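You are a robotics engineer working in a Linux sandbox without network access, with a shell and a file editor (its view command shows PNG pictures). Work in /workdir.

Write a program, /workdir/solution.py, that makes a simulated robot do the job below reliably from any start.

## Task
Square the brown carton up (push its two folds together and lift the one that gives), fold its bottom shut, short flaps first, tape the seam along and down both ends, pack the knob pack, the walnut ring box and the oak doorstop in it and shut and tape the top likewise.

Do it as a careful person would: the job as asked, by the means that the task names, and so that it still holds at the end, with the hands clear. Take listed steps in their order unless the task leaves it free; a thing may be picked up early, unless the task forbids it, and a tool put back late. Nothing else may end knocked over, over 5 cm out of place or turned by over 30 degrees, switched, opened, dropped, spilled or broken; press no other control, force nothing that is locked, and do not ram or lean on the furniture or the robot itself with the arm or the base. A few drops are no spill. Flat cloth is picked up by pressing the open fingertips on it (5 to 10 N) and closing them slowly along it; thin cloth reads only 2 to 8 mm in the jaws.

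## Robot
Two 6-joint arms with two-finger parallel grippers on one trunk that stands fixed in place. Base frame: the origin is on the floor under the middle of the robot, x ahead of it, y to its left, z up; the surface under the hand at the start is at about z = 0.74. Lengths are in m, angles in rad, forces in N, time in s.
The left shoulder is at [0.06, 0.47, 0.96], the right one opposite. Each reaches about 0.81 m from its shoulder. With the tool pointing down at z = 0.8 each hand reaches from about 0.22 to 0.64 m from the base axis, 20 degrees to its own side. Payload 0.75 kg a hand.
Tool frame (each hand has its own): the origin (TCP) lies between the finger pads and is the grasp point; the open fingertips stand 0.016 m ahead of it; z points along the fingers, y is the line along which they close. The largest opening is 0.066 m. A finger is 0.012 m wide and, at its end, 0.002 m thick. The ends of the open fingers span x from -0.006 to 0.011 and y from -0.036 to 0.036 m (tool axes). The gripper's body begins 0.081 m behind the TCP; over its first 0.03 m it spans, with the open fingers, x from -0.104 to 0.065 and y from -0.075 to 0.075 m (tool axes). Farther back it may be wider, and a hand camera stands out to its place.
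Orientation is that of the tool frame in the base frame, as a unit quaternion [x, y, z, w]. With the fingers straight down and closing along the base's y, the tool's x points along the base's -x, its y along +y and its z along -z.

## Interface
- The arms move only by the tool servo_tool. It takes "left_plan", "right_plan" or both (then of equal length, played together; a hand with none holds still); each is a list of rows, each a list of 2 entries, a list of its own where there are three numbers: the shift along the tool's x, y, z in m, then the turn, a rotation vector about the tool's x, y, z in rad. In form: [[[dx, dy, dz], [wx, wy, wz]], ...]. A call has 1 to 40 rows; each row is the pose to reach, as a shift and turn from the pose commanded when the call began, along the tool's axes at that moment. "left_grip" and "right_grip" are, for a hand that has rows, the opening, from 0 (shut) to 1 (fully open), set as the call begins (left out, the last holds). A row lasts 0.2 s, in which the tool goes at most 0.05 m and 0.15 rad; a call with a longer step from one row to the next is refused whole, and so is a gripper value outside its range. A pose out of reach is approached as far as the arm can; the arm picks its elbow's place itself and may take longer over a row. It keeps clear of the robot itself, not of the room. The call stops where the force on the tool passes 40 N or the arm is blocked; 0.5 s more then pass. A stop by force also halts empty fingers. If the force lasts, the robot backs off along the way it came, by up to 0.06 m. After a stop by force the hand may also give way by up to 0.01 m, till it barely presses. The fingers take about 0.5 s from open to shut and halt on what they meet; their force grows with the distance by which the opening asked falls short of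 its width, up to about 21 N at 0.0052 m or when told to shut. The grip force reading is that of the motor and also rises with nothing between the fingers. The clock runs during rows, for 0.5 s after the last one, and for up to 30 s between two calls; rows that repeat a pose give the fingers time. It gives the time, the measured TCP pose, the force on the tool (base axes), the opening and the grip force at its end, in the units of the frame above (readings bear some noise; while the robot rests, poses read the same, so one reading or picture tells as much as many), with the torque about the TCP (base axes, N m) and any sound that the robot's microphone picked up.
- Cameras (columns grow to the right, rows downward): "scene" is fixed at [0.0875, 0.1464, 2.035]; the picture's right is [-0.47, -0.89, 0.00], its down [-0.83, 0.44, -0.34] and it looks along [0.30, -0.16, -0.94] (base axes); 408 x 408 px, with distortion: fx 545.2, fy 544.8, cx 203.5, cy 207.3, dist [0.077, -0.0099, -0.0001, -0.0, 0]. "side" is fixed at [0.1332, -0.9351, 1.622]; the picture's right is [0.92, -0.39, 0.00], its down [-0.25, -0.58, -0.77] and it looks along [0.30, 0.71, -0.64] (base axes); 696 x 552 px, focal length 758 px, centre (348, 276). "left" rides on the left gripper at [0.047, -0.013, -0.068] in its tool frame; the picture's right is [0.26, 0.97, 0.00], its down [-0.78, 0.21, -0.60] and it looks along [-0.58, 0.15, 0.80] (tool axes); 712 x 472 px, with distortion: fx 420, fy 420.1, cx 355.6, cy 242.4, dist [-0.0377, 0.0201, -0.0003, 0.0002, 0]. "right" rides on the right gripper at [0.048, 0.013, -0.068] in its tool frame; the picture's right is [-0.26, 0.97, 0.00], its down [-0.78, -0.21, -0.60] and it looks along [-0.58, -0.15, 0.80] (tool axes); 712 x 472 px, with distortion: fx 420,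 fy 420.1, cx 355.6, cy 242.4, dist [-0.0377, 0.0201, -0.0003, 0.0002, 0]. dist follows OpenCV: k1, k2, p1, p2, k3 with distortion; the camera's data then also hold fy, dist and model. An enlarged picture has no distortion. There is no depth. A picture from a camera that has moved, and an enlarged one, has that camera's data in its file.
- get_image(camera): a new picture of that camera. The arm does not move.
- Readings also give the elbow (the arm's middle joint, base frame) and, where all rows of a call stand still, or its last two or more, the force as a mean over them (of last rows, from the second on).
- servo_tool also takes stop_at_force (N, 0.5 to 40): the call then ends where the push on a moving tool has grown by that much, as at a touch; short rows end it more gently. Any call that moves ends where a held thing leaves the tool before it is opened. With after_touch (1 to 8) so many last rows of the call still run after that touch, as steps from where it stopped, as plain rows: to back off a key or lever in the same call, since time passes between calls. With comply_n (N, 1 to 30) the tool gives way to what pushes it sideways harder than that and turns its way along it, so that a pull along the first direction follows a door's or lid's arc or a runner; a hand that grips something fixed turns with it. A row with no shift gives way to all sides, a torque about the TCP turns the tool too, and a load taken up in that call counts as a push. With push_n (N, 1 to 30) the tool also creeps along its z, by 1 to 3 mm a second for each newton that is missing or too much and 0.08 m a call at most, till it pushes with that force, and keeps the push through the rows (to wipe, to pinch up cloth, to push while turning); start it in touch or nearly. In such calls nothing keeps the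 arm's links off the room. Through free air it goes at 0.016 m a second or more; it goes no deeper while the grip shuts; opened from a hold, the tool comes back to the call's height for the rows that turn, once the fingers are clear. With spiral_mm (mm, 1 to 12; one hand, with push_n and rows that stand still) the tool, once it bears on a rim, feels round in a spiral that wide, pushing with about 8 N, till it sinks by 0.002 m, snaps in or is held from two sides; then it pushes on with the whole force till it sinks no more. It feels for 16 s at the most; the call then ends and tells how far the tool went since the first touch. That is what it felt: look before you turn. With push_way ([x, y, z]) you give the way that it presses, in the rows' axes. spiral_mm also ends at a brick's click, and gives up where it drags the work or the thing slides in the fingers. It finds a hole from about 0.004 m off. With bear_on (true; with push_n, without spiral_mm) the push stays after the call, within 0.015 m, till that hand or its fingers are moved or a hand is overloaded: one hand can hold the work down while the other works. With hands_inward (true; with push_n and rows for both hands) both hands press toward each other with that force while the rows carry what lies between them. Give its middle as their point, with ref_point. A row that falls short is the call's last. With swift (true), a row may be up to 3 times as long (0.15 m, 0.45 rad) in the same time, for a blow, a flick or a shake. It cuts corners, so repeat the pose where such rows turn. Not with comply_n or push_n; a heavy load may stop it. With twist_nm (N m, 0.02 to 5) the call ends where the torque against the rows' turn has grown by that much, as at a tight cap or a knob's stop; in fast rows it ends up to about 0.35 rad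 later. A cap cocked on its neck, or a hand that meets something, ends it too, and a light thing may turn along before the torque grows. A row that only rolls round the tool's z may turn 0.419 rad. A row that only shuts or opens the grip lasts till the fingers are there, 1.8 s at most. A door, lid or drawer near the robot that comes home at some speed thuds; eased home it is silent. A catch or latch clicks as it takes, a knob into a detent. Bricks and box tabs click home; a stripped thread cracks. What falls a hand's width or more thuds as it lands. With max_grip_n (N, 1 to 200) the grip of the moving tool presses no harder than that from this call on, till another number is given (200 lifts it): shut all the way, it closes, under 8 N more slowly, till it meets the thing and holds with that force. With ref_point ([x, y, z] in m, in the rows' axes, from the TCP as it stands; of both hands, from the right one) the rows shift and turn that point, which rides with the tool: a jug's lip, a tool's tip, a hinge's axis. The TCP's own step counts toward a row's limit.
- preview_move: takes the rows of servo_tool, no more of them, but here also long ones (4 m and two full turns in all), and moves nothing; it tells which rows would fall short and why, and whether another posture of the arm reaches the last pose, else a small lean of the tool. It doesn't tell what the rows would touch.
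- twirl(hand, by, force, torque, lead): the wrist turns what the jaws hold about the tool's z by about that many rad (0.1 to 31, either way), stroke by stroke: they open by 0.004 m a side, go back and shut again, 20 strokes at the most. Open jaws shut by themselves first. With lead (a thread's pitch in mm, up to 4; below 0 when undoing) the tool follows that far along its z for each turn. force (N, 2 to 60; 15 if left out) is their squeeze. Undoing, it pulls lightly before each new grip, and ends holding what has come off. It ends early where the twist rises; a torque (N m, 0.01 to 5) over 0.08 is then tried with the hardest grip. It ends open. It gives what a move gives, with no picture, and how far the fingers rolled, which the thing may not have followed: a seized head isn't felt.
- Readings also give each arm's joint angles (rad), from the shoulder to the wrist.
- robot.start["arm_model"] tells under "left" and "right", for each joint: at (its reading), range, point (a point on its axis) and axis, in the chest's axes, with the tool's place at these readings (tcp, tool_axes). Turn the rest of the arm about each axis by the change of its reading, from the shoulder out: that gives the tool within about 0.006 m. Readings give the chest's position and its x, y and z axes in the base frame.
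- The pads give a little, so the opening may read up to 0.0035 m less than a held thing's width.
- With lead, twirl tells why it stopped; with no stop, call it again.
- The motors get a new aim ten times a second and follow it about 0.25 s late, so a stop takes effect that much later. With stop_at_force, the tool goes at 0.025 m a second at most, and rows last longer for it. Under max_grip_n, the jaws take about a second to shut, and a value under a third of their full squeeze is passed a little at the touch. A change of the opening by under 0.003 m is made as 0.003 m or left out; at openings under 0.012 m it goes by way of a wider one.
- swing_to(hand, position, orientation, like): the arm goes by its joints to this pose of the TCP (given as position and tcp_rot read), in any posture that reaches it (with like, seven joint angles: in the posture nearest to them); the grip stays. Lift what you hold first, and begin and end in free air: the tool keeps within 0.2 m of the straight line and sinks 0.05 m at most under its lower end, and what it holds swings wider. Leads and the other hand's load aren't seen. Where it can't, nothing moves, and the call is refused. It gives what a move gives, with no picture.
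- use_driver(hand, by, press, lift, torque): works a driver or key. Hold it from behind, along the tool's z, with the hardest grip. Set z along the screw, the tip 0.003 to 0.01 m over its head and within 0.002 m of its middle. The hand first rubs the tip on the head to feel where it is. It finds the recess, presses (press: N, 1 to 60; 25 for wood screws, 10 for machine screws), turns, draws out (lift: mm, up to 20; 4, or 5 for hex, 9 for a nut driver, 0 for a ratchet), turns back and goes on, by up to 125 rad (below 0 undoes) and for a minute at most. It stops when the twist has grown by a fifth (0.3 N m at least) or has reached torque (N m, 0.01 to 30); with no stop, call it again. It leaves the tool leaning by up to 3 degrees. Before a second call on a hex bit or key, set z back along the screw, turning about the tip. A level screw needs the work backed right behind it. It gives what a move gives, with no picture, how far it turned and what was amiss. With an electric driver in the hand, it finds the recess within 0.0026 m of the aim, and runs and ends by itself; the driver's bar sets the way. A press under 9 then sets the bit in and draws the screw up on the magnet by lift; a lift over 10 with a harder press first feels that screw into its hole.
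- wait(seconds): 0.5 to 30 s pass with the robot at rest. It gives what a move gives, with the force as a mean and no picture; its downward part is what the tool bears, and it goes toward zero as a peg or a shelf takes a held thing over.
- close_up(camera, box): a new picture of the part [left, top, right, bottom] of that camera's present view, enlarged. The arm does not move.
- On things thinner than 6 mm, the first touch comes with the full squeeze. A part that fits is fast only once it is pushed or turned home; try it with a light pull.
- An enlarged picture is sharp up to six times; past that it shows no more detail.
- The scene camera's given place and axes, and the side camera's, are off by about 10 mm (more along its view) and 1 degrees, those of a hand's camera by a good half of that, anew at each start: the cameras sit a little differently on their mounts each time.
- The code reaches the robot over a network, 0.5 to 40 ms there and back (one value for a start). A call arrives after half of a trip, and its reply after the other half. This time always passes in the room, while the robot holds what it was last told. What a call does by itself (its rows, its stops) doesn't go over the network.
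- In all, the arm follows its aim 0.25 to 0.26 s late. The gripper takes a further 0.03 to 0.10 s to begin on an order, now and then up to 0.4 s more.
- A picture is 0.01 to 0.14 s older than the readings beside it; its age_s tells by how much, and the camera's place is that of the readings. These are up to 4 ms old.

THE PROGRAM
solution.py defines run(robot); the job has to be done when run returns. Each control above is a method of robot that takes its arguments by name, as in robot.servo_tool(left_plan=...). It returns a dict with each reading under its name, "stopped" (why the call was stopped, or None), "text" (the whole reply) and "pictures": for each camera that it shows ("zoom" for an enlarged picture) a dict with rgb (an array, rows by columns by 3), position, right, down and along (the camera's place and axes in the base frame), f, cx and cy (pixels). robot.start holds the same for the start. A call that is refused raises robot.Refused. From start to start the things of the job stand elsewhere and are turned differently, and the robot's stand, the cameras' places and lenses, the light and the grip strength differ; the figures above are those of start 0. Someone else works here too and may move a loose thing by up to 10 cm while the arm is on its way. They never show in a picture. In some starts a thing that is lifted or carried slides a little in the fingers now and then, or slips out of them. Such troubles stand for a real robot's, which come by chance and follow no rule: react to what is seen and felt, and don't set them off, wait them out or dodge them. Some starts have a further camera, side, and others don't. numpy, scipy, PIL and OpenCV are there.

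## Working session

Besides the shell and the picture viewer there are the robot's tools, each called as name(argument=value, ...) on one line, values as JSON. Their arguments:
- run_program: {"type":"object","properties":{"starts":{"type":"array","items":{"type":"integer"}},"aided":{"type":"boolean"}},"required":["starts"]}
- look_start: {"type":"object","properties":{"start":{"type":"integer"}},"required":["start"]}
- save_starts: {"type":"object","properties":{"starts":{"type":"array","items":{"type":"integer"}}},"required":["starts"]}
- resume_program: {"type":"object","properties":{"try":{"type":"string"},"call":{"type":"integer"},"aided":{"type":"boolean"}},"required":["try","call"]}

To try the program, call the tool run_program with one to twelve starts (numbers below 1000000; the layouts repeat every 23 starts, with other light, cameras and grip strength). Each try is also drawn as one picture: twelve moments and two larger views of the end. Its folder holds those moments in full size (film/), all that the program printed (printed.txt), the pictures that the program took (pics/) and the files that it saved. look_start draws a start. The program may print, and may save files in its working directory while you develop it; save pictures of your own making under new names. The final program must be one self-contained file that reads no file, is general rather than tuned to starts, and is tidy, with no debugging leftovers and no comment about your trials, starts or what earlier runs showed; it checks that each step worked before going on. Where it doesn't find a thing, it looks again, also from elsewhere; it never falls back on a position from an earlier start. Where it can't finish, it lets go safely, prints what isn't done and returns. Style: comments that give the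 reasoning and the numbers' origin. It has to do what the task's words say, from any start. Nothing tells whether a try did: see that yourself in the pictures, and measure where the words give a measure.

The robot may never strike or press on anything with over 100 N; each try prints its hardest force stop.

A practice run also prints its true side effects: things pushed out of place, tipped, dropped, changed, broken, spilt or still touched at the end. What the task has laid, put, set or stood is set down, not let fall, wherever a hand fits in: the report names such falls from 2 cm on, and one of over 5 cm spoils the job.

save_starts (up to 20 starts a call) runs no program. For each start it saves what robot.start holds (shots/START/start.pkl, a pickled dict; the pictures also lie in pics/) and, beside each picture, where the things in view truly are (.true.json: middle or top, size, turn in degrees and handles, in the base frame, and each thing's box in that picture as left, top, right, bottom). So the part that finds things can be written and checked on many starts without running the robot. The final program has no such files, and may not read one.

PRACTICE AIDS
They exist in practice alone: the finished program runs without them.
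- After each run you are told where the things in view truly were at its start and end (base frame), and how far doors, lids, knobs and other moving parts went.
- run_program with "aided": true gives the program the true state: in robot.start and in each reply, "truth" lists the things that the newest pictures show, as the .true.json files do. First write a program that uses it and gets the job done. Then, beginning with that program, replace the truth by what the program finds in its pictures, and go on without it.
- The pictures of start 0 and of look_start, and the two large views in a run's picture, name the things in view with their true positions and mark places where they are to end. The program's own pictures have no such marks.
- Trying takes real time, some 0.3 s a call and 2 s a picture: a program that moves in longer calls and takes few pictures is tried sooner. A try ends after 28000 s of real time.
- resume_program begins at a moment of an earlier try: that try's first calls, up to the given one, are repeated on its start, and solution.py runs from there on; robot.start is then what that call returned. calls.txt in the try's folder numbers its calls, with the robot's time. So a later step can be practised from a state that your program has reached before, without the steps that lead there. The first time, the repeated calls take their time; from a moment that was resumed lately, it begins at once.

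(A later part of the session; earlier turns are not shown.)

```bash
cd /workdir; cat src/d_things.py src/e_look.py src/f_items.py
```

```text
# ------------------------------------------------------------------------------------------ things

# The carton, measured in pictures: half its length and width to the middle of the board, and so on.
HALF_LENGTH, HALF_WIDTH, WALL, FLAP, BOARD = 0.097, 0.067, 0.096, 0.066, 0.0035
HALF_FLAT = 0.1613


def card(view):
    return np.minimum(view.warm, 0.6) / 0.35


def reddish(view):
    return np.clip(view.red - 0.08, 0, 0.45) / 0.3


def white_or_blue(view):
    return np.clip(view.light, -0.1, 0.25) / 0.35 + np.clip(-view.warm, 0, 0.6) / 0.4


class Thing:
    """Something on the table. Its state is x, y and yaw, followed by whatever else its shape takes."""

    def __init__(self, name, shape, period, state=(0.46, -0.02, 0.0), spread=(), field=card, area=(0.2, 0.3)):
        self.name, self.period, self.field = name, period, field
        self.shape = shape if callable(shape) else partial(list, shape)
        self.state, self.spread = np.array(state, float), np.r_[0.02, 0.02, 10.0, spread]
        self.home, self.area = np.r_[state[:2], TABLE], area     # where to search: a centre and its extent
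        self.size = 2 * norm(np.vstack(self.shape(*state[3:]))[:, :2], axis=1).max()
        self.seen = False

    @property
    def pose(self):
        return on_table(*self.state[:3])

    @property
    def top(self):
        return np.vstack(self.solids())[:, 2].max()

    def facing(self, yaw):
        """Of the poses in which it looks the same, the one nearest to a yaw."""
        return on_table(*self.state[:2], yaw + wrap(self.state[2] - yaw, self.period))

    def solids(self, state=None):
        state = self.state if state is None else state
        return [place(on_table(*state[:3]), solid) for solid in self.shape(*state[3:])]


class Item(Thing):
    """A thing to pack. It is taken across its y; `off_centre` is how far along its x a grip is still safe."""

    def __init__(self, name, solid, period, off_centre, field=card):
        super().__init__(name, [solid], period, field=field)
        self.width, self.height, self.off_centre = np.ptp(solid[:, 1]), solid[:, 2].max(), off_centre
        self.opening = min(self.width + 0.02, FULL_OPEN)

    def grip(self, turn, along, tilt):
        """A hand's pose in the item's frame, with the fingertips 10 mm below its top."""
        return turn_z(turn) @ shift(along, 0, self.height - 0.010) @ turn_y(-tilt) @ DOWN @ shift(x=-0.0035)


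def make_items():
    """In the order of packing. The doorstop's +x is its tall end."""
    wedge = np.vstack([block((-55,), (-19, 19), (0, 4)), block((35, 50), (-19, 19), (34,)),
                       block((55,), (-19, 19), (0, 28))])
    return [Item("knob pack", block((-47.5, 47.5), (-25, 25), (0, 32)), 180, 0.033, white_or_blue),
            Item("oak doorstop", wedge, 360, 0.040),
            Item("walnut ring box", block((-27, 27), (-27, 27), (0, 38)), 90, 0.012)]


def cylinder(x, y, radius, zs):
    return np.array([(x + radius * cos(a), y + radius * sin(a), z) for a in range(0, 360, 15) for z in zs]) / 1000


# The tape gun as it lies, its nose toward +x: the roll, the handle, and the middle of the roller.
GUN_SHAPE = [cylinder(38, 9, 54, (3, 53)),
             np.vstack([block((-152, -22), (-28.5, -5.5), (16, 42)), block((-152, -22), (-24, -10), (9, 49))])]
ROLLER = np.array([0.141, -0.050, 0.029])

# Flat, the carton's x runs from the fold that stays down to the one that gives; +y is its top.
FLAT_SHAPE = [block((-161.3, 161.3), (-48, 48), (0, 9)), block((-157.6, 157.6), (-114, 114), (0, 9))]


def lying_shape(angle):
    """The carton lying on a long wall, with its short walls at an angle to that; the origin is under that wall."""
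    base = block((-98.5, 98.5), (-114, 114), (0,))
    return [np.vstack([base, base + (0.134 * cos(angle), 0, 0.134 * sin(angle) + BOARD)])]


def standing_shape(rim, shear, *flaps):
    """The standing carton, with x along the seam. An upper flap stands upright at 0 degrees and is shut at 90."""
    askew = np.array([[1, 0, 0], [sin(shear), cos(shear), 0], [0, 0, 1]])
    solids = [block((-98.7, 98.7), (-68.7, 68.7), (0, 1000 * rim + 2))]
    for turn, out, half, angle in zip((0, 180, 90, 270), (97, 97, 67, 67), (63, 63, 93, 93), flaps):
        solids.append(place(turn_z(turn) @ shift(out / 1000, 0, rim) @ turn_y(-angle),
                            block((-1.7, 1.7), (-half, half), (0, 1000 * FLAP))))
    return [solid @ askew for solid in solids]


class Plan:
    """The table seen from above as a grid of 4 mm cells, for telling what is in the way."""

    CELL, ORIGIN, SHAPE = 0.004, np.array([0.1, -0.7]), (300, 175)

    @classmethod
    def points(cls):
        rows, columns = np.indices(cls.SHAPE)
        return np.dstack([cls.ORIGIN + cls.CELL * np.dstack([columns, rows]), np.full(cls.SHAPE, TABLE)])

    @classmethod
    def covered(cls, solids, below=0.045, margin=0.0):
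        """The cells under those parts of convex solids that are lower than `below` over the table."""
        cells = np.zeros(cls.SHAPE, np.uint8)
        for solid in solids:
            low, high = solid[solid[:, 2] < TABLE + below], solid[solid[:, 2] >= TABLE + below, None]
            if len(low):
                cuts = low + (high - low) * (TABLE + below - low[:, 2:]) / (high[..., 2:] - low[:, 2:])
                outline = (np.vstack([low, *cuts])[:, :2] - cls.ORIGIN) / cls.CELL
                cv2.fillConvexPoly(cells, cv2.convexHull(np.int32(outline * 16)), 1, shift=4)
        return cv2.distanceTransform(1 - cells, cv2.DIST_L2, 3) <= margin / cls.CELL if margin else cells > 0


class Watcher(Rig):
    """Finds the things and keeps track of them."""

    def __init__(self, robot):
        super().__init__(robot)
        self.carton = Thing("carton", FLAT_SHAPE, 180, (0.43, -0.15, 0.0))
        self.gun = Thing("tape gun", GUN_SHAPE, 360, (0.46, -0.46, 0.0), field=reddish, area=(0.13, 0.18))
        self.items = make_items()     # those not yet packed

    def obstacles(self):
        carton = self.carton
        return [(*carton.state[:2], carton.size / 2 + 0.03, carton.top + 0.025)] if carton.top > TABLE + 0.03 else []

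    def others(self, thing):
        return [solid for other in (self.carton, self.gun, *self.items) if other.seen and other is not thing
                for solid in other.solids()]

    def match(self, thing, views, state):
        """Takes the state that fits the pictures best near a given one, if they bear it out."""
        for view in views:
            view.hidden = view.hidden + self.others(thing)
        state, support, in_sight = fit(views, thing.field, thing.solids, state, thing.spread)
        self.note(thing, views, state, support, in_sight)
        if support < 0.7 or in_sight < 0.25:     # two long sides alone, or the gun's roll, give up to 0.65
            return False
        thing.state, thing.seen = state, True
        return True

    def note(self, *args):
        pass

    def close_view(self, thing, state):
        return self.zoom(np.vstack(thing.solids(state)).mean(0), 1.15 * thing.size + 0.08)

    def search_in(self, thing, view, centre, extent):
        field = thing.field(view) * (1 - view.mask(self.others(thing)))
        yaws = thing.state[2] + np.arange(-thing.period / 2, thing.period / 2, 5 if thing.size > 0.2 else 10)
        # A thing looks the same only over a part of the picture, so a wide area is searched in tiles.
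        counts = np.int32(np.divide(extent, 0.2 * norm(view.pose[:3, 3] - centre))) + 1
        tiles = itertools.product(*(np.linspace(-e, e, 2 * n + 1)[1::2] for e, n in zip(extent, counts)), [0])
        _, *found = max(search(view, field, thing.shape(*thing.state[3:]), centre + tile, extent / counts, yaws)
                        for tile in tiles)
        return np.r_[found, thing.state[3:]]

    def find(self, thing):
        """Looks where the thing was, then all over the table from above, then from both hands."""
        if thing.seen and self.match(thing, [self.close_view(thing, thing.state)], thing.state):
            return
        self.park()
        state = self.search_in(thing, self.zoom(thing.home, 0.75), thing.home, thing.area)
        if self.match(thing, [self.close_view(thing, state)], state):
            return
        outlooks = [(self.left, 0.12), (self.right, -0.12), (self.right, -0.45), (self.right, -0.33)]
        for arm, y in sorted(outlooks, key=lambda outlook: abs(outlook[1] - thing.state[1]))[:3]:
            if arm.busy or arm.load:
                continue
            self.approach({arm: [shift(0.28, y, 1.0) @ DOWN]}, grip=1.0, hold=2)
            view = self.hand_view(arm)
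            state = self.search_in(thing, view, np.array([0.46, y, TABLE]), (0.2, 0.2))
            self.park(arm)
            if self.match(thing, [view], state):
                return
        thing.seen = False
        raise Failed(f"the {thing.name} is not to be seen")

    def close_in(self, thing, plan, by_hand=False, **options):
        """Brings the hands to the first poses of plan() and looks again, as somebody may have moved the thing."""
        for _ in range(4):
            paths, before = plan(), thing.pose
            self.approach(paths, hold=2, **options)
            self.learn(paths)
            views = [self.hand_view(arm) for arm in paths] if by_hand else [self.close_view(thing, thing.state)]
            if self.match(thing, views, thing.state) and np.all(np.less(distance(before, thing.pose), (0.015, 0.2))):
                return
            self.park()
            self.find(thing)
        raise Failed(f"the {thing.name} is not where the hands go for it")


# ------------------------------------------------------------------------------------ moving items

PACK_TILT = 24      # lifts the hand's bulky side over the carton's standing flap

# A way to take an item: the arm, the hand's pose in the item's frame, and a lean of the hand while it closes.
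Way = namedtuple("Way", "arm grip lean")


class Handler(Watcher):
    """Picks the items up and sets them aside."""

    def survey(self):
        """Finds everything, and which part of the table is there to set things on."""
        for thing in (self.carton, self.gun, *self.items):
            self.find(thing)
        self.park()
        view, points = self.overview(), Plan.points()
        pixels = view.project(points)
        # The floor beyond the table is far darker than any shadow, the stands behind it are whiter.
        light, warm = sample(view.light, pixels, -9.0), sample(view.warm, pixels)
        bare = (light > -0.7) & (light < 0.25) & (np.abs(warm) < 0.2)
        bare |= sample(cv2.dilate(view.mask(self.others(None)), np.ones((7, 7))), pixels) > 0
        bare = cv2.morphologyEx(np.uint8(bare), cv2.MORPH_CLOSE, np.ones((5, 5)))
        self.table = (cv2.erode(bare, np.ones((3, 3))) > 0) & (np.abs(points[..., 0] - 0.444) < 0.162)

    @staticmethod
    def over(hand):
        """A pose short of a grip, from which the hand's camera sees what is to be gripped."""
        return shift(z=0.03) @ hand @ shift(0.02, 0, -0.05)

    def in_the_way_of(self, item):
        """Heights over the table, each with the cells in which something reaches up to it."""
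        return [(high, Plan.covered([s for s in self.others(item) if low < s[:, 2].max() - TABLE <= high], 1.0))
                for low, high in ((0.015, 0.042), (0.042, 0.065), (0.065, 0.18))]

    def can_work(self, arm, hand, item, blocked):
        """Whether the arm gets down to a grip on the table, with room for the opened fingers."""
        if norm(arm.wrist(hand)) > arm.REACH - 0.005:
            return False
        solids = hand_at(hand, item.opening)
        if any(cells.any() and (Plan.covered(solids, height) & cells).any() for height, cells in blocked):
            return False
        posture = arm.posture_for([hand, self.over(hand)])
        return posture is not None and arm.stays_clear([posture], TABLE + 0.01)

    def ways(self, item, pose, blocked, for_packing=False):
        """The ways to take an item at a pose, those that serve for packing first.

        To lean sideways tips the item a little, but reaches farther.
        """
        grips = [(turn, item.off_centre, PACK_TILT, 0) for turn in range(0, 360, item.period)]
        if not for_packing:
            tilts, turns = (20, 0, 45, -20, -45), range(0, 360, min(item.period, 180))
            grips += [(turn, 0.03 * cos(turn) if item.period == 360 else -0.8 * item.off_centre * tilt / 45, tilt, lean)
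                      for lean, tilt, turn in itertools.product((0, 15, -15), tilts, turns)]
        for (turn, along, tilt, lean), arm in itertools.product(grips, self.arms):
            grip = item.grip(turn, along, tilt)
            axis = shift(*grip[:3, 3]) @ turn_z(turn)
            way = Way(arm, grip, axis @ turn_x(lean) @ inv(axis))
            if self.can_work(arm, pose @ way.lean @ grip, item, blocked):
                yield way

    def free_spots(self, item, zone):
        """Poses for the item on the table, outside the zone and clear of all else; the remotest first."""
        free = np.uint8(self.table & ~zone & ~Plan.covered(self.others(item), 1.0, 0.018))
        points, spots = Plan.points(), []
        for yaw in range(0, 360, 30):
            corners = place(turn_z(yaw), item.shape()[0])[:, :2] / Plan.CELL + 17
            footprint = cv2.fillConvexPoly(np.zeros((35, 35), np.uint8), cv2.convexHull(np.int32(corners + 0.5)), 1)
            spots += [(x, y, yaw) for x, y, _ in points[::3, ::2][cv2.erode(free, footprint)[::3, ::2] > 0]]
        return [on_table(*spot) for spot in sorted(spots, key=lambda spot: -spot[0] - abs(spot[1]))]

    def plan_move(self, item, zones):
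        """A way and a spot outside as many of the zones as can be, if possible one to pack the item from.

        Where no arm reaches both the item and such a spot, it is a spot from which the other arm can go on.
        """
        def moves(ways, spots):
            return ((way, spot) for spot in spots for way in ways
                    if self.can_work(way.arm, spot @ way.grip, item, blocked))

        def first(candidates, wanted):
            return next((move for move in candidates if any(self.ways(item, move[1], blocked, **wanted))), None)

        blocked = self.in_the_way_of(item)
        ways = list(self.ways(item, item.pose, blocked))
        goals = [self.free_spots(item, np.any(zones[:count], axis=0)) for count in range(len(zones), 0, -1)]
        for spots, for_packing in itertools.product(goals, (True, False)):
            if move := first(moves(ways, spots), {"for_packing": for_packing}):
                return move
        midway = self.free_spots(item, False & self.table)
        midway.sort(key=lambda spot: norm(spot[:2, 3] - (0.3, -0.1 * np.sign(item.state[1]))))
        for way, spot in itertools.islice(moves(ways, midway), 0, 400, 10):
            if any(moves(list(self.ways(item, spot, blocked)), goals[-1])):
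                return way, spot
        raise Failed(f"there is no room for the {item.name}")

    def check_hold(self, arm, item, grip):
        """Feels whether the item is in the fingers and looks how it sits there; returns the grip as it now is."""
        def seated(x):
            return shift(*x[:3]) @ turn_y(x[3]) @ inv(grip)

        if abs(arm.width - item.width + 0.002) > 0.005:
            raise Failed(f"the {item.name} is not in the hand")
        view = self.hand_view(arm)
        found, support, _ = fit([view], item.field, lambda x: [place(arm.pose @ seated(x), *item.shape())],
                                np.zeros(4), np.array([0.005, 0.001, 0.004, 4.0]))
        self.debug(item.name, found, support)
        grip = inv(seated(found)) if support > 0.7 else grip
        arm.load = [place(inv(grip), *item.shape())]
        return grip

    def pick(self, item, choose):
        """Takes the item up as choose() has it, which returns a way and a place; returns arm, grip and that place."""
        def plan():
            chosen[:] = way, _ = choose()
            hand = item.pose @ way.lean @ way.grip
            return {way.arm: [self.over(hand), hand]}

        chosen = []
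        self.close_in(item, plan, by_hand=True, grip=item.opening / FULL_OPEN)
        (arm, grip, lean), target = chosen
        hand = item.pose @ lean @ grip
        self.settle({arm: shift(z=0.028) @ hand}, step=0.015)
        self.settle({arm: hand}, step=0.01, within=0.0025)
        self.grip([arm], 0)
        item.seen = False
        self.move({arm: [shift(z=0.025) @ hand, self.over(hand)]}, step=0.015)
        return arm, self.check_hold(arm, item, grip), target

    def set_down(self, arm, item, grip, spot):
        self.approach({arm: [self.over(spot @ grip), spot @ grip]}, hold=2)
        self.learn([arm])
        seat = self.check_hold(arm, item, grip)
        # What has swivelled in the fingers is levelled by the table.
        hand = shift(*(spot @ seat)[:3, 3] - (spot @ grip)[:3, 3]) @ spot @ grip
        self.settle({arm: shift(z=0.025) @ hand}, within=0.003)
        self.settle({arm: hand}, step=0.008, within=0.003)
        self.grip([arm], item.opening)
        arm.load = []
        item.state, item.seen = np.r_[spot[:2, 3], yaw_of(spot)], True
        self.move({arm: [shift(z=0.025) @ hand, self.over(hand)]})
        self.park(arm)

    def set_aside(self, item, zones):
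        self.find(item)
        arm, grip, spot = self.pick(item, lambda: self.plan_move(item, zones))
        self.set_down(arm, item, grip, spot)

    def make_room(self, needed, later=()):
        """Clears the items from under the solids of the next step, and if possible from those of later ones."""
        zones = [Plan.covered(solids, margin=0.016) for solids in (needed, later)]
        crowded, stuck = Plan.covered(needed, margin=0.008), []
        for _ in range(10):
            for item in self.items:
                self.find(item)
            inside = [item for item in self.items if (Plan.covered(item.solids()) & crowded).any()]
            if not inside:
                return
            # From left to right, as the room on the left is scarce and only the left arm reaches it.
            item = min(inside, key=lambda item: (stuck.count(item), -item.state[1]))
            if not self.succeeds(self.set_aside, item, zones):
                stuck.append(item)
        raise Failed("the items are still in the way")
```

```bash
cd /workdir; cat src/g_square.py src/h_flip.py
```

```text
# ------------------------------------------------------------------------------------ squaring up

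WORK = np.array([0.37, -0.03])      # where both hands reach all of the standing carton
TUBE_X = 0.45                       # nearer in, the wrists meet the robot's stand when they take the lying carton


class Squarer(Handler):
    """Turns the flat carton into a tube that stands bottom up."""

    def find_flat(self):
        """The outline is the same after half a turn, but the dark slots between the flaps lie off the middle."""
        self.find(self.carton)
        view = self.close_view(self.carton, self.carton.state)
        light = np.where(view.mask(view.hidden), 1.0, view.light)
        xs, ys = np.meshgrid(np.linspace(-0.038, -0.02, 19), np.r_[-0.105:-0.06:0.005, 0.06:0.105:0.005])
        slots = [view.project(place(self.carton.pose @ turn_z(turn), np.dstack([xs, ys, 0 * xs + 0.008])))
                 for turn in (0, 180)]
        dark = [np.minimum(sample(light, pixels).min(1), 0).mean() for pixels in slots]
        self.carton.state[2] = wrap(self.carton.state[2] + 180 * np.argmin(dark))

    def fold_hands(self, flat, angle=0.0, gap=0.0, lift=0.0, left_lean=18):
        """The shut fingertips on the two folds, with the right one swung up by an angle about its wall's crease.

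        A tip that rests on the table has its leading corner 3 mm up at a lean of 18 degrees, and 6 mm at 36.
        So the left one meets only the lower layer and the right one the upper, and the squeeze parts them.
        """
        frame, wall = flat @ turn_z(90), 0.127
        left = shift(0, HALF_FLAT + gap, 0.0099 * sin(left_lean) + lift) @ self.left.leaning(left_lean, -90)
        right = (shift(0, wall - HALF_FLAT - wall * cos(angle) - gap, 0.0099 * sin(36) + wall * sin(angle) + lift)
                 @ self.right.leaning(36, -90))
        return {self.left: frame @ left @ shift(x=0.0014), self.right: frame @ right @ shift(x=0.0014)}

    def squaring_room(self, flat):
        """The solids that the carton and the hands take up on the table from squaring to standing."""
        poses = [*self.fold_hands(flat, gap=0.025).values(), *self.fold_hands(flat).values(),
                 self.fold_hands(flat, gap=0.03, left_lean=45)[self.left]]
        tube = on_table(TUBE_X, flat[1, 3] + HALF_FLAT - HALF_LENGTH, -90)
        return ([solid for pose in poses for solid in hand_at(pose, 0)] + [place(flat, solid) for solid in FLAT_SHAPE]
                + [np.vstack([place(tube, lying_shape(90)[0]), place(on_table(*WORK, -90), standing_shape(WALL, 0)[0])])])

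    def squaring_place(self):
        """As far to the right as the left arm and the tape gun allow, which leaves the most room for the items."""
        gun = Plan.covered(self.gun.solids(), 1.0, 0.012)
        for y in np.arange(-0.21, 0, 0.01):
            if not (Plan.covered(self.squaring_room(on_table(0.385, y, -90)), 0.064) & gun).any():
                break
        return on_table(0.385, y, -90)

    def drag_path(self, target):
        """Up to a quarter turn toward the target. Large turns are made midway between the stand, leaflet and gun."""
        x, y, yaw = self.carton.state
        turn = np.clip(wrap(yaw_of(target) - yaw), -90, 90)
        stops = [self.carton.pose, on_table(*target[:2, 3], yaw + turn)]
        if abs(turn) > 30:
            y = max(target[1, 3], np.vstack(self.gun.solids())[:, 1].max() + 0.21)
            stops[1:1] = on_table(0.41, y, yaw), on_table(0.41, y, yaw + turn)
        return stops[:1] + interpolate({0: stops[0]}, {0: stops[1:]}, 0.02, 0.1)[0]

    def drag(self):
        """Slides the flat carton under two fingertips until its folds face the hands."""
        def tips(path, height):
            across = inv(path[len(path) // 2]) @ shift(*path[len(path) // 2][:3, 3])
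            return {arm: [shift(*place(pose @ across, (0, arm.side * 0.08, height))) @ arm.leaning(30, -90)
                          for pose in path] for arm in self.arms}

        def plan():
            self.find_flat()
            path = self.drag_path(target)
            self.make_room([place(pose, solid) for pose in path for solid in FLAT_SHAPE] + self.squaring_room(target),
                           self.standing_room())
            return {arm: tips(path, 0.08)[arm][:1] + poses for arm, poses in tips(path, 0.012).items()}

        for _ in range(5):
            self.find_flat()
            target = self.squaring_place()
            if np.all(np.less(distance(self.carton.pose, target), (0.012, 0.08))):
                return self.make_room(self.squaring_room(self.carton.pose), self.standing_room())
            self.close_in(self.carton, plan, grip=0.0)
            paths, press = tips(self.drag_path(target), 0.012), {arm: (0, 0, -10) for arm in self.arms}
            self.settle({arm: shift(z=0.015) @ path[0] for arm, path in paths.items()}, within=0.004)
            self.move({arm: path[0] for arm, path in paths.items()}, step=0.006, push=press)
            self.settle(paths, within=0.004, axes=LEVEL, step=0.015, push=press)
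            self.rise(self.arms, 0.07, step=0.015)
            self.carton.state[:] = *self.drag_path(target)[-1][:2, 3], yaw_of(self.drag_path(target)[-1])
            self.park()
        raise Failed("the flat carton does not slide into place")

    def feel_table(self):
        """Presses both shut hands on the table, which ties the heights of arms and camera to it."""
        for depth in (0.018, 0.008, 0.008):
            self.rise(self.arms, -depth, step=0.005)
            if min(arm.pose[2, 3] - arm.goal[2, 3] for arm in self.arms) > 0.008:
                self.touches += [(arm, arm.joints, inv(arm.nominal(arm.joints)) @ arm.reading) for arm in self.arms]
                self.solve()
                return
        raise Failed("the table is not felt")

    def square(self):
        """Pushes the two folds together and lifts the right one, on past square, as the creases spring back."""
        left, right, flat = self.left, self.right, self.carton
        self.close_in(flat, lambda: {arm: [self.fold_hands(flat.pose, gap=0.025, lift=0.08)[arm], pose]
                                     for arm, pose in self.fold_hands(flat.pose).items()}, grip=0.0)
        self.settle(self.fold_hands(flat.pose, gap=0.022, lift=0.008), step=0.015)
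        self.feel_table()
        self.move(self.fold_hands(flat.pose, gap=0.022))
        if not self.match(flat, [self.close_view(flat, flat.state)], flat.state):
            raise Failed("the flat carton is not between the hands")
        frame = (flat.pose @ turn_z(90))[:3, :3]

        def fold(angles, squeeze, lift, **pose):
            """The squeeze acts from fold to fold, the lift along the right fold's arc."""
            chord = np.array([0, 0.195 + 0.127 * cos(angles[-1]), -0.127 * sin(angles[-1])])
            force = squeeze * chord / norm(chord) + lift * np.array([0, sin(angles[-1]), cos(angles[-1])])
            poses = [self.fold_hands(flat.pose, angle, **pose) for angle in angles]
            self.move({arm: [hands[arm] for hands in poses] for arm in self.arms}, step=0.008,
                      push={right: frame @ force, left: frame @ (0, -force[1], -1.5)})
            self.debug(angles[-1])

        self.move(self.fold_hands(flat.pose), step=0.005, push={arm: (0, 0, -2) for arm in self.arms})
        fold([0], 10, -1)
        fold([0], 18, 3)
        fold([5, 10, 15], 18, 7)
        fold([25, 35, 45], 9, 6)
        if abs(norm(left.pose[:3, 3] - right.pose[:3, 3]) - 0.298) > 0.01:
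            raise Failed("the fold did not give")
        fold([55], 6, 4, left_lean=45)
        fold([65, 75, 85, 95, 105], 3, 4, left_lean=45)
        self.move({left: [self.fold_hands(flat.pose, gap=0.03, left_lean=45)[left],
                          self.fold_hands(flat.pose, gap=0.12, lift=0.1, left_lean=45)[left]]})
        for angles, down in (([115, 125, 135, 145], 6), ([130, 115, 100, 85, 70], 0)):
            self.move({right: [self.fold_hands(flat.pose, angle)[right] for angle in angles]}, step=0.008, hold=5,
                      push={right: (0, 0, -down)})
            self.debug(angles[-1])
        self.move({right: shift(0, -0.03, 0.06) @ right.goal})
        self.carton = Thing("carton", lying_shape, 180, (*place(flat.pose, (0.0985 - HALF_FLAT, 0, 0))[:2], flat.state[2], 85), [8])
        self.carton.seen = True
        self.park()
        self.find(self.carton)
        if self.carton.state[3] < 72:
            raise Failed("the carton has sprung back")

    def standing_room(self):
        return [place(on_table(*WORK), cylinder(0, 0, 125, (0, 160)))] + [
            place(on_table(*WORK), block((-50, 50), (side * 150, side * 215), (0, 160))) for side in (1, -1)]


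# ---------------------------------------------------------------------------- standing and turning

# The long flaps' creases over the table: bottom up the carton stands on its top flaps, upright on its shut bottom.
RIM_BOTTOM_UP, RIM_UPRIGHT = FLAP + WALL, WALL + 0.004


class Turner(Squarer):
    """Stands the tube up, turns it on the table and turns it over."""

    def expect(self, pose, rim, short=0.0, long=0.0):
        """Takes it that the carton now stands at a pose, with its upper flaps at these angles."""
        self.rim, self.flaps = rim, (short, short, long, long)
        self.carton = Thing("carton", partial(standing_shape, rim), 180, (*pose[:2, 3], yaw_of(pose), 0, *self.flaps),
                            [3] + [5] * 4)
        self.carton.seen = True

    def find_standing(self):
        self.park()
        self.carton.state[4:] = self.flaps
        self.find(self.carton)

    def tube(self):
        """The middle of the lying tube, with x toward its top."""
        return self.carton.facing(-90) @ shift(HALF_WIDTH * cos(self.carton.state[3]), 0, 0.068) @ turn_z(90)

    def push_out(self):
        """Pushes the tube away by the edge of its upper flap, with two fingers, which also lines it up."""
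        def hand(x, up=0.0, yaw=0.0):
            return shift(*place(self.tube(), (x - 0.121, 0, 0.051 + up))) @ turn_z(yaw) @ DOWN

        self.find(self.carton)
        if self.tube()[0, 3] > TUBE_X - 0.008 and abs(yaw_of(self.tube())) < 12:
            return
        self.close_in(self.carton, lambda: {self.right: [hand(-0.025, 0.09), hand(-0.02)]}, grip=1.0)
        self.settle({self.right: hand(-0.02, yaw=yaw_of(self.tube()))}, within=0.004)
        end = shift(max(TUBE_X - self.tube()[0, 3], 0.015)) @ hand(0)
        self.settle({self.right: [hand(0, yaw=yaw_of(self.tube())), end]}, within=0.004, step=0.012)
        self.move({self.right: [shift(-0.02) @ end, shift(-0.03, 0, 0.08) @ end]})
        self.carton.state[0] += end[0, 3] - hand(0)[0, 3]
        self.park()
        self.find(self.carton)
        if self.tube()[0, 3] < TUBE_X - 0.012:
            raise Failed("the tube lies too near the robot's stand")

    def flap_pinches(self, tube, back=0.0, splay=0.0):
        """The hands on the two short bottom flaps, which they may bend out a little to stay within reach.

        They slope by 28 degrees: less would meet the robot's stand at first, more would be out of reach in the end.
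        """
        return {arm: tube @ shift(-WALL / 2, arm.side * 0.096) @ turn_z(-arm.side * splay)
                @ shift(-0.024 - back, 0, -0.0035) @ turn_y(-62) @ DOWN for arm in self.arms}

    def stand_up(self):
        """Takes the lying tube by its short bottom flaps and stands it on its top flaps."""
        def carried(angle, lift=0.025):
            """The tube on its way, with its lowest edge `lift` over the table."""
            pose = blend(self.tube(), on_table(*WORK), angle / 90)
            pose[2, 3] = TABLE + 0.114 * sin(angle) + 0.068 * cos(angle) + lift
            return pose @ turn_y(angle)

        def plan():
            self.push_out()
            poses = [self.flap_pinches(shift(z=z) @ self.tube(), 0.06) for z in (0.11, 0.03)]
            return together(poses + [self.flap_pinches(carried(a), splay=a / 6) for a in (0, 30, 60, 90)])

        self.close_in(self.carton, plan, grip=0.6)
        self.settle(self.flap_pinches(shift(z=0.025) @ self.tube(), 0.055), within=0.003)
        self.settle(self.flap_pinches(self.tube()), step=0.015, within=0.004)
        self.grip(self.arms, 0)
        if not all(0.0005 < arm.width < 0.008 for arm in self.arms):
            raise Failed("the flaps are not between the fingers")
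        self.debug("pinched")
        self.move(together([self.flap_pinches(carried(a), splay=a / 6) for a in range(0, 91, 5)]))
        self.debug("carried")
        self.learn(self.arms)
        self.move(together([self.flap_pinches(carried(90, -0.002), splay=splay) for splay in (15, 0)]), step=0.006)
        self.grip(self.arms, 0.033)
        self.move({arm: shift(0, arm.side * 0.005, 0.06) @ arm.goal @ turn_y(28) for arm in self.arms})
        self.expect(on_table(*WORK, -90), RIM_BOTTOM_UP)
        self.find_standing()

    def in_place(self, yaw, slack=1.0):
        apart, askew = distance(self.carton.facing(yaw), on_table(*WORK, yaw))
        return apart < 0.008 * slack and askew < 0.07 * slack

    def turn_path(self, yaw):
        start, end = self.carton.facing((self.carton.state[2] + 135) % 180 - 135), on_table(*WORK, yaw)
        return [start] + interpolate({0: start}, {0: [end]}, 0.015, 0.08)[0]

    def turn_by_flap(self, yaw, slack=1.0):
        """Pinches the long flap on the right hand's side and slides the carton to the work place and to a yaw."""
        def pinches(up=0.0):
            lean = self.carton.state[7 if cos(yaw_of(self.turn_path(yaw)[0]) - self.carton.state[2]) > 0 else 6]
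            return [pose @ shift(0, 0.03 * sin(lean) - HALF_WIDTH, self.rim + 0.028 + up) @ DOWN
                    for pose in self.turn_path(yaw)]

        arm = self.right
        for _ in range(4):
            self.find_standing()
            if self.in_place(yaw, slack):
                return
            self.make_room([place(pose, self.carton.shape(0)[0]) for pose in self.turn_path(yaw)], self.standing_room())
            self.close_in(self.carton, lambda: {arm: pinches(0.075)[:1] + pinches()}, grip=0.6)
            self.settle({arm: pinches(0.05)[0]}, within=0.003)
            self.settle({arm: pinches()[0]}, step=0.015, within=0.003)
            self.grip([arm], 0)
            self.settle({arm: pinches()}, step=0.015, turn=0.08, within=0.003)
            self.grip([arm], 0.033)
            self.rise([arm], 0.075)
            self.carton.state[:3] = *WORK, yaw
            slack = max(slack, 1.5)
        raise Failed("the carton does not turn")

    def turn_by_walls(self, yaw):
        """Slides the carton between the open left hand and the shut right one: three points that fix its yaw.

        The right hand keeps coming from the right, since its wrist would go straight if it turned along.
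        """
        def hands(pose, gap=0.0, up=0.0):
            tips = {arm: pose @ shift(0, arm.side * (0.075 + gap), self.rim - 0.032 + up) for arm in self.arms}
            tips[self.right] = shift(*tips[self.right][:3, 3]) @ turn_z(10)
            return {arm: tips[arm] @ arm.leaning(40, 90) for arm in self.arms}

        for slack in (1.0, 1.5, 1.5, 2.0):
            self.find_standing()
            if self.in_place(yaw, slack):
                return
            self.make_room([place(pose, self.carton.shape(0)[0]) for pose in self.turn_path(yaw)], self.standing_room())
            self.close_in(self.carton, lambda: together([hands(self.turn_path(yaw)[0], 0.05, 0.11)]
                                                        + [hands(pose) for pose in self.turn_path(yaw)]),
                          grip={self.left: 1.0, self.right: 0.0})
            path = self.turn_path(yaw)
            self.settle(hands(path[0], 0.016), within=0.003)
            self.move(hands(path[0], -0.009), step=0.008)
            self.move(together([hands(pose, -0.009) for pose in path]), step=0.01)
            self.move(together([hands(path[-1], 0.02), hands(path[-1], 0.05, 0.11)]))
            self.carton.state[:3] = *WORK, yaw
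        raise Failed("the carton does not turn")

    def turn_over(self):
        """Clamps the carton between the ends of both hands' pads, near its centre of mass, and rolls the wrists."""
        def hands(height, angle=0.0, gap=0.0):
            middle = self.carton.facing(0) @ shift(z=height) @ turn_y(90 - angle)
            return {arm: middle @ shift(0, arm.side * (0.069 + gap)) @ arm.leaning(90, -90) @ shift(x=-0.0035)
                    for arm in self.arms}

        def rolled(angle):
            return hands(0.014 + 0.099 * sin(angle) + max(0.088 * cos(angle), -0.074 * cos(angle)), angle, -0.015)

        def plan():
            self.turn_by_walls(0)
            self.make_room(self.standing_room())
            return together([hands(0.21, gap=0.045), hands(0.088)] + [rolled(a) for a in range(0, 181, 30)])

        self.close_in(self.carton, plan, grip=0.35)
        self.settle(hands(0.12, gap=0.022), within=0.004)
        self.settle(hands(0.090, gap=0.012))
        self.move(hands(0.090, gap=-0.015), step=0.006)
        self.debug("clamped")
        self.move(together([rolled(angle) for angle in range(0, 181, 5)]), step=0.015, turn=0.1)
        self.debug("rolled")
        self.move(hands(0.076, 180, -0.015), step=0.005)
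        self.move(together([hands(0.085, 180, 0.03), hands(0.24, 180, 0.1)]), step=0.015)
        self.expect(self.carton.facing(0), RIM_UPRIGHT)
        self.find_standing()
```

```bash
cd /workdir; cat src/i_flaps.py src/j_tape.py src/k_pack.py src/z_job.py; cat dev/harness.py dev/build.sh dev/x2.py
```

```text
# ------------------------------------------------------------------------------------------- flaps

TAPE_YAW = -35      # with the seam at this slant, the right arm gets the tape gun round both ends


def on_flap(angle, radius, gap):
    """A point outside a flap that is folded by an angle: how far inward of its crease, and how far above."""
    return radius * sin(angle) - gap * cos(angle), radius * cos(angle) + gap * sin(angle)


class Folder(Turner):
    """Folds the upper flaps. The fingertips follow the flaps' arcs, as they do not slide on card."""

    def fold_along(self, stages, hands):
        """Folds stage by stage, making up for the flaps' resistance; a hand that stays far behind has met a jam."""
        for angles in stages:
            self.move(together([hands(angle) for angle in angles]), step=0.008)
            self.debug(angles[-1])
            if self.lag(self.arms) > 0.013:
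                raise Failed("the flaps jam")
            self.learn(self.arms)

    def fold_short_flaps(self):
        """Creases both short flaps far inward and holds them there, so that they stay about level by themselves.

        A flap springs back by a little less than half, and the long flaps pass over the short ones from 82 degrees on.
        """
        def tips(inward, up, lean=25):
            return {arm: self.carton.facing(-90) @ turn_z(90) @ shift(0, arm.side * (HALF_LENGTH - inward), self.rim + up)
                    @ arm.leaning(lean, 0) @ shift(x=-0.0035) for arm in self.arms}

        def hands(angle):
            inward, up = on_flap(angle, 0.042, 0.004)
            return tips(inward, up - BOARD, np.interp(angle, (100, 140), (25, 10)))

        def plan():
            self.turn_by_flap(-90, slack=2.0)
            return together([tips(-0.05, 0.10), tips(-0.02, 0.04), hands(90), hands(155)])

        self.close_in(self.carton, plan, grip=0.0)
        self.settle(tips(-0.02, 0.039), within=0.003)
        self.fold_along([(0, 15, 30), (45, 60), (75, 90), (105, 120), (135,)], hands)
        self.move(together([hands(145), hands(155)]), step=0.008)
        self.debug(155)
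        self.robot.wait(seconds=20)
        self.move(together([tips(0.03, -0.03, 15), tips(0.036, 0.05), tips(0, 0.10)]), step=0.012)
        self.expect(self.carton.pose, self.rim, short=85)
        self.find_standing()
        self.debug("creased")

    def on_long_flap(self, arm, inward, up, lean=None, along=-0.01):
        """An open hand with both fingertips on its long flap. At 45 degrees the right arm's wrist would be straight."""
        lean = lean or (45 if arm is self.left else 28)
        return (self.carton.facing(TAPE_YAW) @ shift(along, arm.side * (HALF_WIDTH - inward), self.rim + up)
                @ arm.leaning(lean, 90))

    def fold_long_flaps(self):
        """Folds both long flaps; then the left hand reaches over the seam and holds both, which frees the right."""
        left, right, hand = self.left, self.right, self.on_long_flap

        def hands(angle):
            gap = np.interp(angle, (0, 90), (0.009, 0.004))
            return {arm: hand(arm, *on_flap(angle, 0.046, gap)) for arm in self.arms}

        def plan():
            (self.turn_by_walls if self.flaps[2] else self.turn_by_flap)(TAPE_YAW)
            return together([{arm: hand(arm, -0.06, 0.10) for arm in self.arms}, hands(0), hands(90)])

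        self.close_in(self.carton, plan, grip=1.0)
        self.settle({arm: hand(arm, -0.027, 0.046) for arm in self.arms}, within=0.003)
        self.fold_along([(0, 10, 20), (30, 40)], hands)
        self.flaps = self.flaps[:2] + (50, 50)
        self.fold_along([(50, 60), (70, 80)], hands)
        self.move(hands(90), step=0.008, push={arm: (0, 0, -2) for arm in self.arms})
        self.debug("shut")
        self.move({right: hand(right, 0.032, 0.004)}, step=0.008, push={right: (0, 0, -2)})
        self.move({left: [hand(left, 0.05, 0.018, 55), hand(left, 0.08, 0.018, 58)]}, step=0.008)
        self.learn([left], LEVEL)
        self.move({left: hand(left, 0.08, 0.004, 58)}, step=0.008, push={left: (0, 0, -9)})
        left.busy = True
        self.move({right: hand(right, 0.0, 0.10)})
        self.debug("held")
        self.carton.state[4:] = 90
        if abs(left.pose[2, 3] - TABLE - self.rim - 0.004) > 0.007:
            raise Failed("the long flaps do not lie flat")


# ------------------------------------------------------------------------------------------ taping

# The gun at work, in the carton's frame: nose down, with the tape trailing toward +x.
NOSE_DOWN = turn_y(90) @ turn_x(90)
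# The handle is taken just behind the roll. Lifted, the gun swivels in the pads until it rests against the hand.
GUN_GRIP = shift(-0.046, -0.017, 0.020) @ turn_z(180) @ DOWN
GUN_HANG = shift(-0.051, -0.018, 0.032) @ turn_y(-27.5) @ turn_z(180) @ DOWN @ shift(z=TIP)


class Taper(Folder):
    """Tapes the seam with the gun in the right hand."""

    def gun_arc(self, angles):
        """The hand's way as it raises the gun's handle while the nose stays on the table."""
        return [self.gun.pose @ shift(0.2 * (1 - cos(angle)), 0, 0.2 * sin(angle)) @ GUN_GRIP for angle in angles]

    def holds_gun(self):
        return 0.017 < self.right.width < 0.028

    def take_gun(self):
        arm = self.right
        self.close_in(self.gun, lambda: {arm: [self.gun.pose @ shift(0.03, 0, 0.16) @ GUN_GRIP, *self.gun_arc((0, 50))]},
                      by_hand=True, grip=0.75)
        self.settle({arm: shift(z=0.05) @ self.gun.pose @ GUN_GRIP})
        self.settle({arm: self.gun.pose @ GUN_GRIP}, step=0.012)
        self.grip([arm], 0)
        if not self.holds_gun():
            raise Failed("the tape gun is not in the hand")
        self.held, self.gun.seen = GUN_HANG, False
        arm.load = [place(inv(self.held), solid) for solid in (*GUN_SHAPE, ROLLER[None])]
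        self.move({arm: self.gun_arc(range(5, 46, 5)) + [shift(z=0.11) @ self.gun_arc([45])[0]]}, step=0.02)

    def put_gun_back(self):
        arm, arc = self.right, self.gun_arc(range(40, -1, -5))
        self.approach({arm: [shift(z=0.11) @ arc[0], *arc]})
        self.settle({arm: shift(z=0.03) @ arc[0]}, within=0.004, axes=LEVEL)
        self.settle({arm: arc}, step=0.015, within=0.004)
        self.grip([arm], 0.05)
        arm.load, self.gun.seen = [], True
        self.rise([arm], 0.16)
        self.debug("gun back")
        self.park(arm)

    def gun_hand(self, x, z, lean):
        """The hand for the roller's middle at x and z (mm, from the middle of the rim) and the gun's lean toward -x."""
        return (self.carton.facing(TAPE_YAW) @ shift(x / 1000, 0, self.rim + z / 1000) @ turn_y(-lean) @ NOSE_DOWN
                @ shift(*-ROLLER) @ self.held)

    def measure_gun(self):
        """Shows the gun to the scene camera in two attitudes and fits how it sits in the hand."""
        arm, views, hands = self.right, [], []
        for i, stop in enumerate([(150, 70, 0), (140, 40, -55)]):
            if i:
                self.move({arm: self.gun_hand(*stop)}, hold=2)
            else:
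                self.approach({arm: [self.gun_hand(*stop), self.gun_hand(125, -30, -62), self.gun_hand(0, 15, 0),
                                     self.gun_hand(-122, -18, 62)]}, hold=2)
            hands.append(arm.pose)
            views.append(self.zoom(place(arm.pose @ inv(self.held), (0, 0, 0.029)), 0.4))
        if not self.holds_gun():
            raise Failed("the tape gun has slipped out of the hand")
        self.debug("gun", views, hands)

    def lay_tape(self):
        """Rolls the tape up the far end, along the seam and down the near end, in one strip.

        The tape takes from about 4 N on. Hand and grip give way, so the roller is sent some way into the card:
        it touches the ends at x = 111 and the top at z = 16. It would catch under the rim if it were pressed
        round the corners, so it is lifted there; the tape bridges such a short way.
        """
        arm, frame = self.right, self.carton.facing(TAPE_YAW)[:3, :3].T
        roller = place(inv(self.held), ROLLER)

        def roll(*stops, along="xyz", settle=False):
            stops = np.vstack([np.linspace(a, b, 5)[1:] for a, b in itertools.pairwise([last[:], *stops])])
            last[:] = stops[-1]
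            path, axes = {arm: [self.gun_hand(*stop) for stop in stops]}, frame[["xyz".index(a) for a in along]]
            if settle:
                self.settle(path, 0.003, axes, roller, step=0.01, turn=0.06)
            else:
                self.move(path, step=0.008, turn=0.06)
                self.learn([arm], axes, roller)
            self.debug("roll", last)
            if not self.holds_gun():
                raise Failed("the tape gun has slipped out of the hand")

        last = [140, 40, -55]
        roll((135, 5, -62), settle=True)
        roll((125, -30, -62), settle=True)
        roll((85, -30, -62), (85, -12, -62), along="y")
        roll((112, 24, -50), settle=True)
        roll((85, 26, -35), settle=True)
        roll((85, -5, -30), (50, -5, -15), along="xy")

        # The tape now holds the flaps. The left hand makes way and presses the carton down beside the seam.
        hand = partial(self.on_long_flap, self.left)
        self.move({self.left: [hand(0.08, 0.028, 58), hand(0.018, 0.028, 50)]}, step=0.01)
        self.move({self.left: hand(0.018, 0.004, 50)}, step=0.008, push={self.left: (0, 0, -19)})

        roll((-20, -5, 0), along="xy")
        roll((-88, -5, 25), along="xy")
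        roll((-100, 24, 45), settle=True)
        roll((-122, 10, 58), settle=True)
        roll((-122, -18, 64), settle=True)
        roll((-75, -18, 64), (-75, -45, 64), along="y")
        # The roll would meet the rim before the blade meets the card, but the tape parts as the gun is drawn away.
        roll((-135, -40, 55), (-160, -20, 45), along="y")
        roll((-160, 70, 20), (-60, 110, 0), along="y")


# ----------------------------------------------------------------------------------------- packing

# Where the fingertips let each item go along the seam, how the hand leans for that, and how high the item then is.
# The finger rail just fits between the short flaps, so the hand leans to reach toward the ends.
STOWAGE = {"knob pack": (0.048, 20, 0.018), "oak doorstop": (-0.048, -20, 0.018), "walnut ring box": (-0.003, 0, 0.008)}
FLOOR = 0.008


class Packer(Taper):
    """Lays the items side by side across the upright carton."""

    def stow_path(self, arm, item, grip):
        """The hand's poses from over the carton down to where it lets go.

        The item goes in at the middle. Lower down it moves close to the far long wall, which makes room for the
        hand's camera on the near side and brings the hand's bulky side clear of the far flap.
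        """
        along, lean, high = STOWAGE[item.name]
        nominal = turn_y(-PACK_TILT) @ DOWN
        grip = turn_z(90 * round(yaw_of(nominal @ inv(grip)) / 90)) @ grip
        off_centre = grip[0, 3]

        def hand(share, across, up):
            tip = (share * along, -arm.side * across, FLOOR + grip[2, 3] + up)
            return self.carton.facing(0) @ shift(*tip) @ turn_y(-share * lean) @ turn_z(-90 * arm.side) @ nominal

        aside = min(0.048, off_centre + 0.060 - np.vstack(item.shape())[:, 0].max())
        return [hand(0, off_centre, 0.20), hand(0, off_centre, 0.135), hand(0, aside, 0.085), hand(1, aside, 0.06),
                hand(1, aside, high)]

    def pack(self, item):
        def choose():
            if way := next(self.ways(item, item.pose, self.in_the_way_of(item), for_packing=True), None):
                return way, None
            raise Failed(f"the {item.name} is out of reach")

        self.turn_by_flap(0, slack=2.0)
        for _ in range(2):
            self.find(item)
            if not any(self.ways(item, item.pose, self.in_the_way_of(item), for_packing=True)):
                self.set_aside(item, [False & self.table])
        arm, grip, _ = self.pick(item, choose)
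        arm.busy = True
        self.close_in(self.carton, lambda: {arm: self.stow_path(arm, item, grip)})
        path = self.stow_path(arm, item, self.check_hold(arm, item, grip))
        self.settle({arm: shift(z=-0.025) @ path[0]})
        for pose in path[1:]:
            self.settle({arm: pose}, step=0.01, turn=0.08, within=0.003)
            self.debug("stow")
        self.grip([arm], item.width + 0.01)
        arm.load, arm.busy = [], False
        self.items.remove(item)
        self.move({arm: path[-2::-1]}, step=0.015)
        self.debug("packed")
        self.park(arm)


class Job(Packer):

    def succeeds(self, step, *arguments):
        step(*arguments)
        return True

    def debug(self, *a):
        pass


# ================= development harness (not part of the final program) =================
import pickle, os, time, traceback
np.set_printoptions(precision=4, suppress=True, linewidth=200)
import sys,types
def _reg():
    m=types.ModuleType(__name__); m.__dict__.update(globals()); sys.modules[__name__]=m
class Spy:
    def __init__(s,r,n=0): s.r=r; s.n=n; s.start=r.start; s.Refused=r.Refused; s.last=r.start; s.T={}; s.note(r.start); s.log=[]
    def note(s,r):
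        s.last=r
        for t in r.get('truth',[]): s.T[t['name']]=dict(t,n=s.n)
    def __getattr__(s,name):
        def f(**k):
            r=getattr(s.r,name)(**k); s.n+=1; s.note(r)
            if r.get('stopped'): print(s.n,'STOP',r['stopped'][:110])
            if r.get('sound'): print(s.n,'SOUND',r['sound'])
            s.log.append((s.n,name,{a:b for a,b in r.items() if a not in('pictures','text')}))
            return r
        return f
    def car(s,tag=''):
        T={t['name'].replace('brown carton','').strip():t for t in s.last.get('truth',[]) if 'brown carton' in t['name']}
        c=T.get(''); w=T.get('left wall') or T.get('right wall') or {}
        print(s.n,'car',tag,c and (c['centre'],c['yaw'],c['tilt']),'wall',w.get('now'),' '.join(''.join(x[0] for x in n.split()[:2])+f"={t['now']:.0f}" for n,t in sorted(T.items(),key=lambda a:a[0].split()[1:]+[a[0]]) if 'flap' in n))
def dump(obj,f):
    _reg(); r=obj.robot; obj.robot=None
    try: pickle.dump(obj,open(f,'wb'))
    finally: obj.robot=r
def load(f,robot=None):
    _reg(); o=pickle.load(open(f,'rb')); o.robot=robot; return o
_play=Mover.play
def _dplay(s,postures,**k):
    n0=s.robot.n
    try: _play(s,postures,**k)
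    except Failed as e:
        print(s.robot.n,'PLAY',str(e)[:130])
        if 'row' in str(e) and 'force' not in str(e):
            for a,P in postures.items():
                P=np.array(P); i=np.argmin([distance(a.nominal(q),a.reading)[1]+5*distance(a.nominal(q),a.reading)[0] for q in P]); print('   ',a.name,i,len(P),'plan',P[i],'read',a.joints)
        raise
Mover.play=_dplay
QUIET=False
def _note(s,thing,views,state,support,in_sight):
    R=s.robot; n={'carton':'brown carton','tape gun':'red tape gun'}.get(thing.name,thing.name); t=R.T.get(n)
    if not(QUIET and support>=.8 and in_sight>=.35): print(R.n,'see',thing.name[:6],np.round(state[:2]*1e3).astype(int),np.round(state[2:]).astype(int),'%.2f %.2f'%(support,in_sight),'|',t and (t['centre'][:2],t['yaw']) if t and t['n']>=R.n-1 else '')
    for i,v in enumerate(views):
        im=np.uint8(np.clip(v.rgb,0,255)).copy()
        for q in thing.solids(state): cv2.polylines(im,[cv2.convexHull(np.int32(v.project(q)*16))],True,(0,255,0) if support>=.7 and in_sight>=.25 else (255,0,0),1,cv2.LINE_AA,4)
        cv2.putText(im,f'{R.n} {support:.2f}',(4,22),0,0.8,(0,0,255),2); cv2.imwrite(f'see_{R.n:03d}_{i}.jpg',im[...,::-1])
Watcher.note=_note
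def _dbg(s,*a):
    R=s.robot
    if R.aided: R.get_image(camera="scene"); R.car(a)
    for h in s.arms: print('    ',h.name[0],(h.pose[:3,3]*1e3).round(),'lag',((h.goal-h.pose)[:3,3]*1e3).round(),'w %.3f'%h.width,end='')
    print()
Job.debug=_dbg
def begin(robot,res=None):
    R=Spy(robot,res[1] if res else 0); R.aided='truth' in robot.start
    if not res: return Job(R)
    return load(f'/workdir/runs/{res[0]}/at_{res[1]}.pkl',R)
def mark(g,tag):
    print('==',tag,g.robot.n); dump(g,f'at_{g.robot.n}.pkl')
SHOT=[0]
def shot(g,tag,point=None,size=0.4,side=True,hand=None):
    """debug pictures: scene zoom and side zoom about a point"""
    R=g.robot; point=np.array(point if point is not None else (*g.carton.state[:2],0.84)); ims=[]
    ims.append(g.zoom(point,size).rgb)
    if side and 'side' in R.start['pictures']:
        v=View(R.start['pictures']['side'],np.eye(4)); h=size/2/v.pixel_size(point); u,w=np.clip(v.project(point),h,v.size-h)
        ims.append(R.close_up(camera='side',box=[int(u-h),int(w-h),int(u+h),int(w+h)])['pictures']['zoom']['rgb'])
    if hand: ims.append(R.get_image(camera=hand)['pictures'][hand]['rgb'])
    for i,im in enumerate(ims):
        im=np.uint8(np.clip(im,0,255)).copy(); cv2.putText(im,f'{R.n} {tag}',(4,26),0,0.9,(255,0,0),2); cv2.imwrite(f'shot_{R.n:03d}_{i}.jpg',im[...,::-1])
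def guarded(f):
    def run(robot):
        try: f(robot)
        except Exception:
            t=traceback.format_exc().splitlines(); print('\n'.join([l.strip()[20:] for l in t if l.strip().startswith('File')][-5:]+t[-1:]))
        robot.close_up(camera='scene',box=[0,0,20,20])
    return run
#!/bin/bash
# build.sh [exp.py]: solution.py = src + harness + experiment; without arguments the final program
cd /workdir
cat src/*.py > dev/lib.py
if [ $# -gt 0 ]; then cat src/*.py dev/harness.py "$@" > solution.py; else cat src/*.py > solution.py; fi
python3 -m py_compile solution.py
@guarded
def run(robot):
    global QUIET; QUIET=True
    g=begin(robot); g.calibrate(); g.survey(); mark(g,'surveyed'); g.drag(); mark(g,'dragged'); g.square(); mark(g,'squared')
    g.stand_up(); mark(g,'standing'); g.fold_short_flaps(); mark(g,'short'); g.fold_long_flaps(); mark(g,'long')
```

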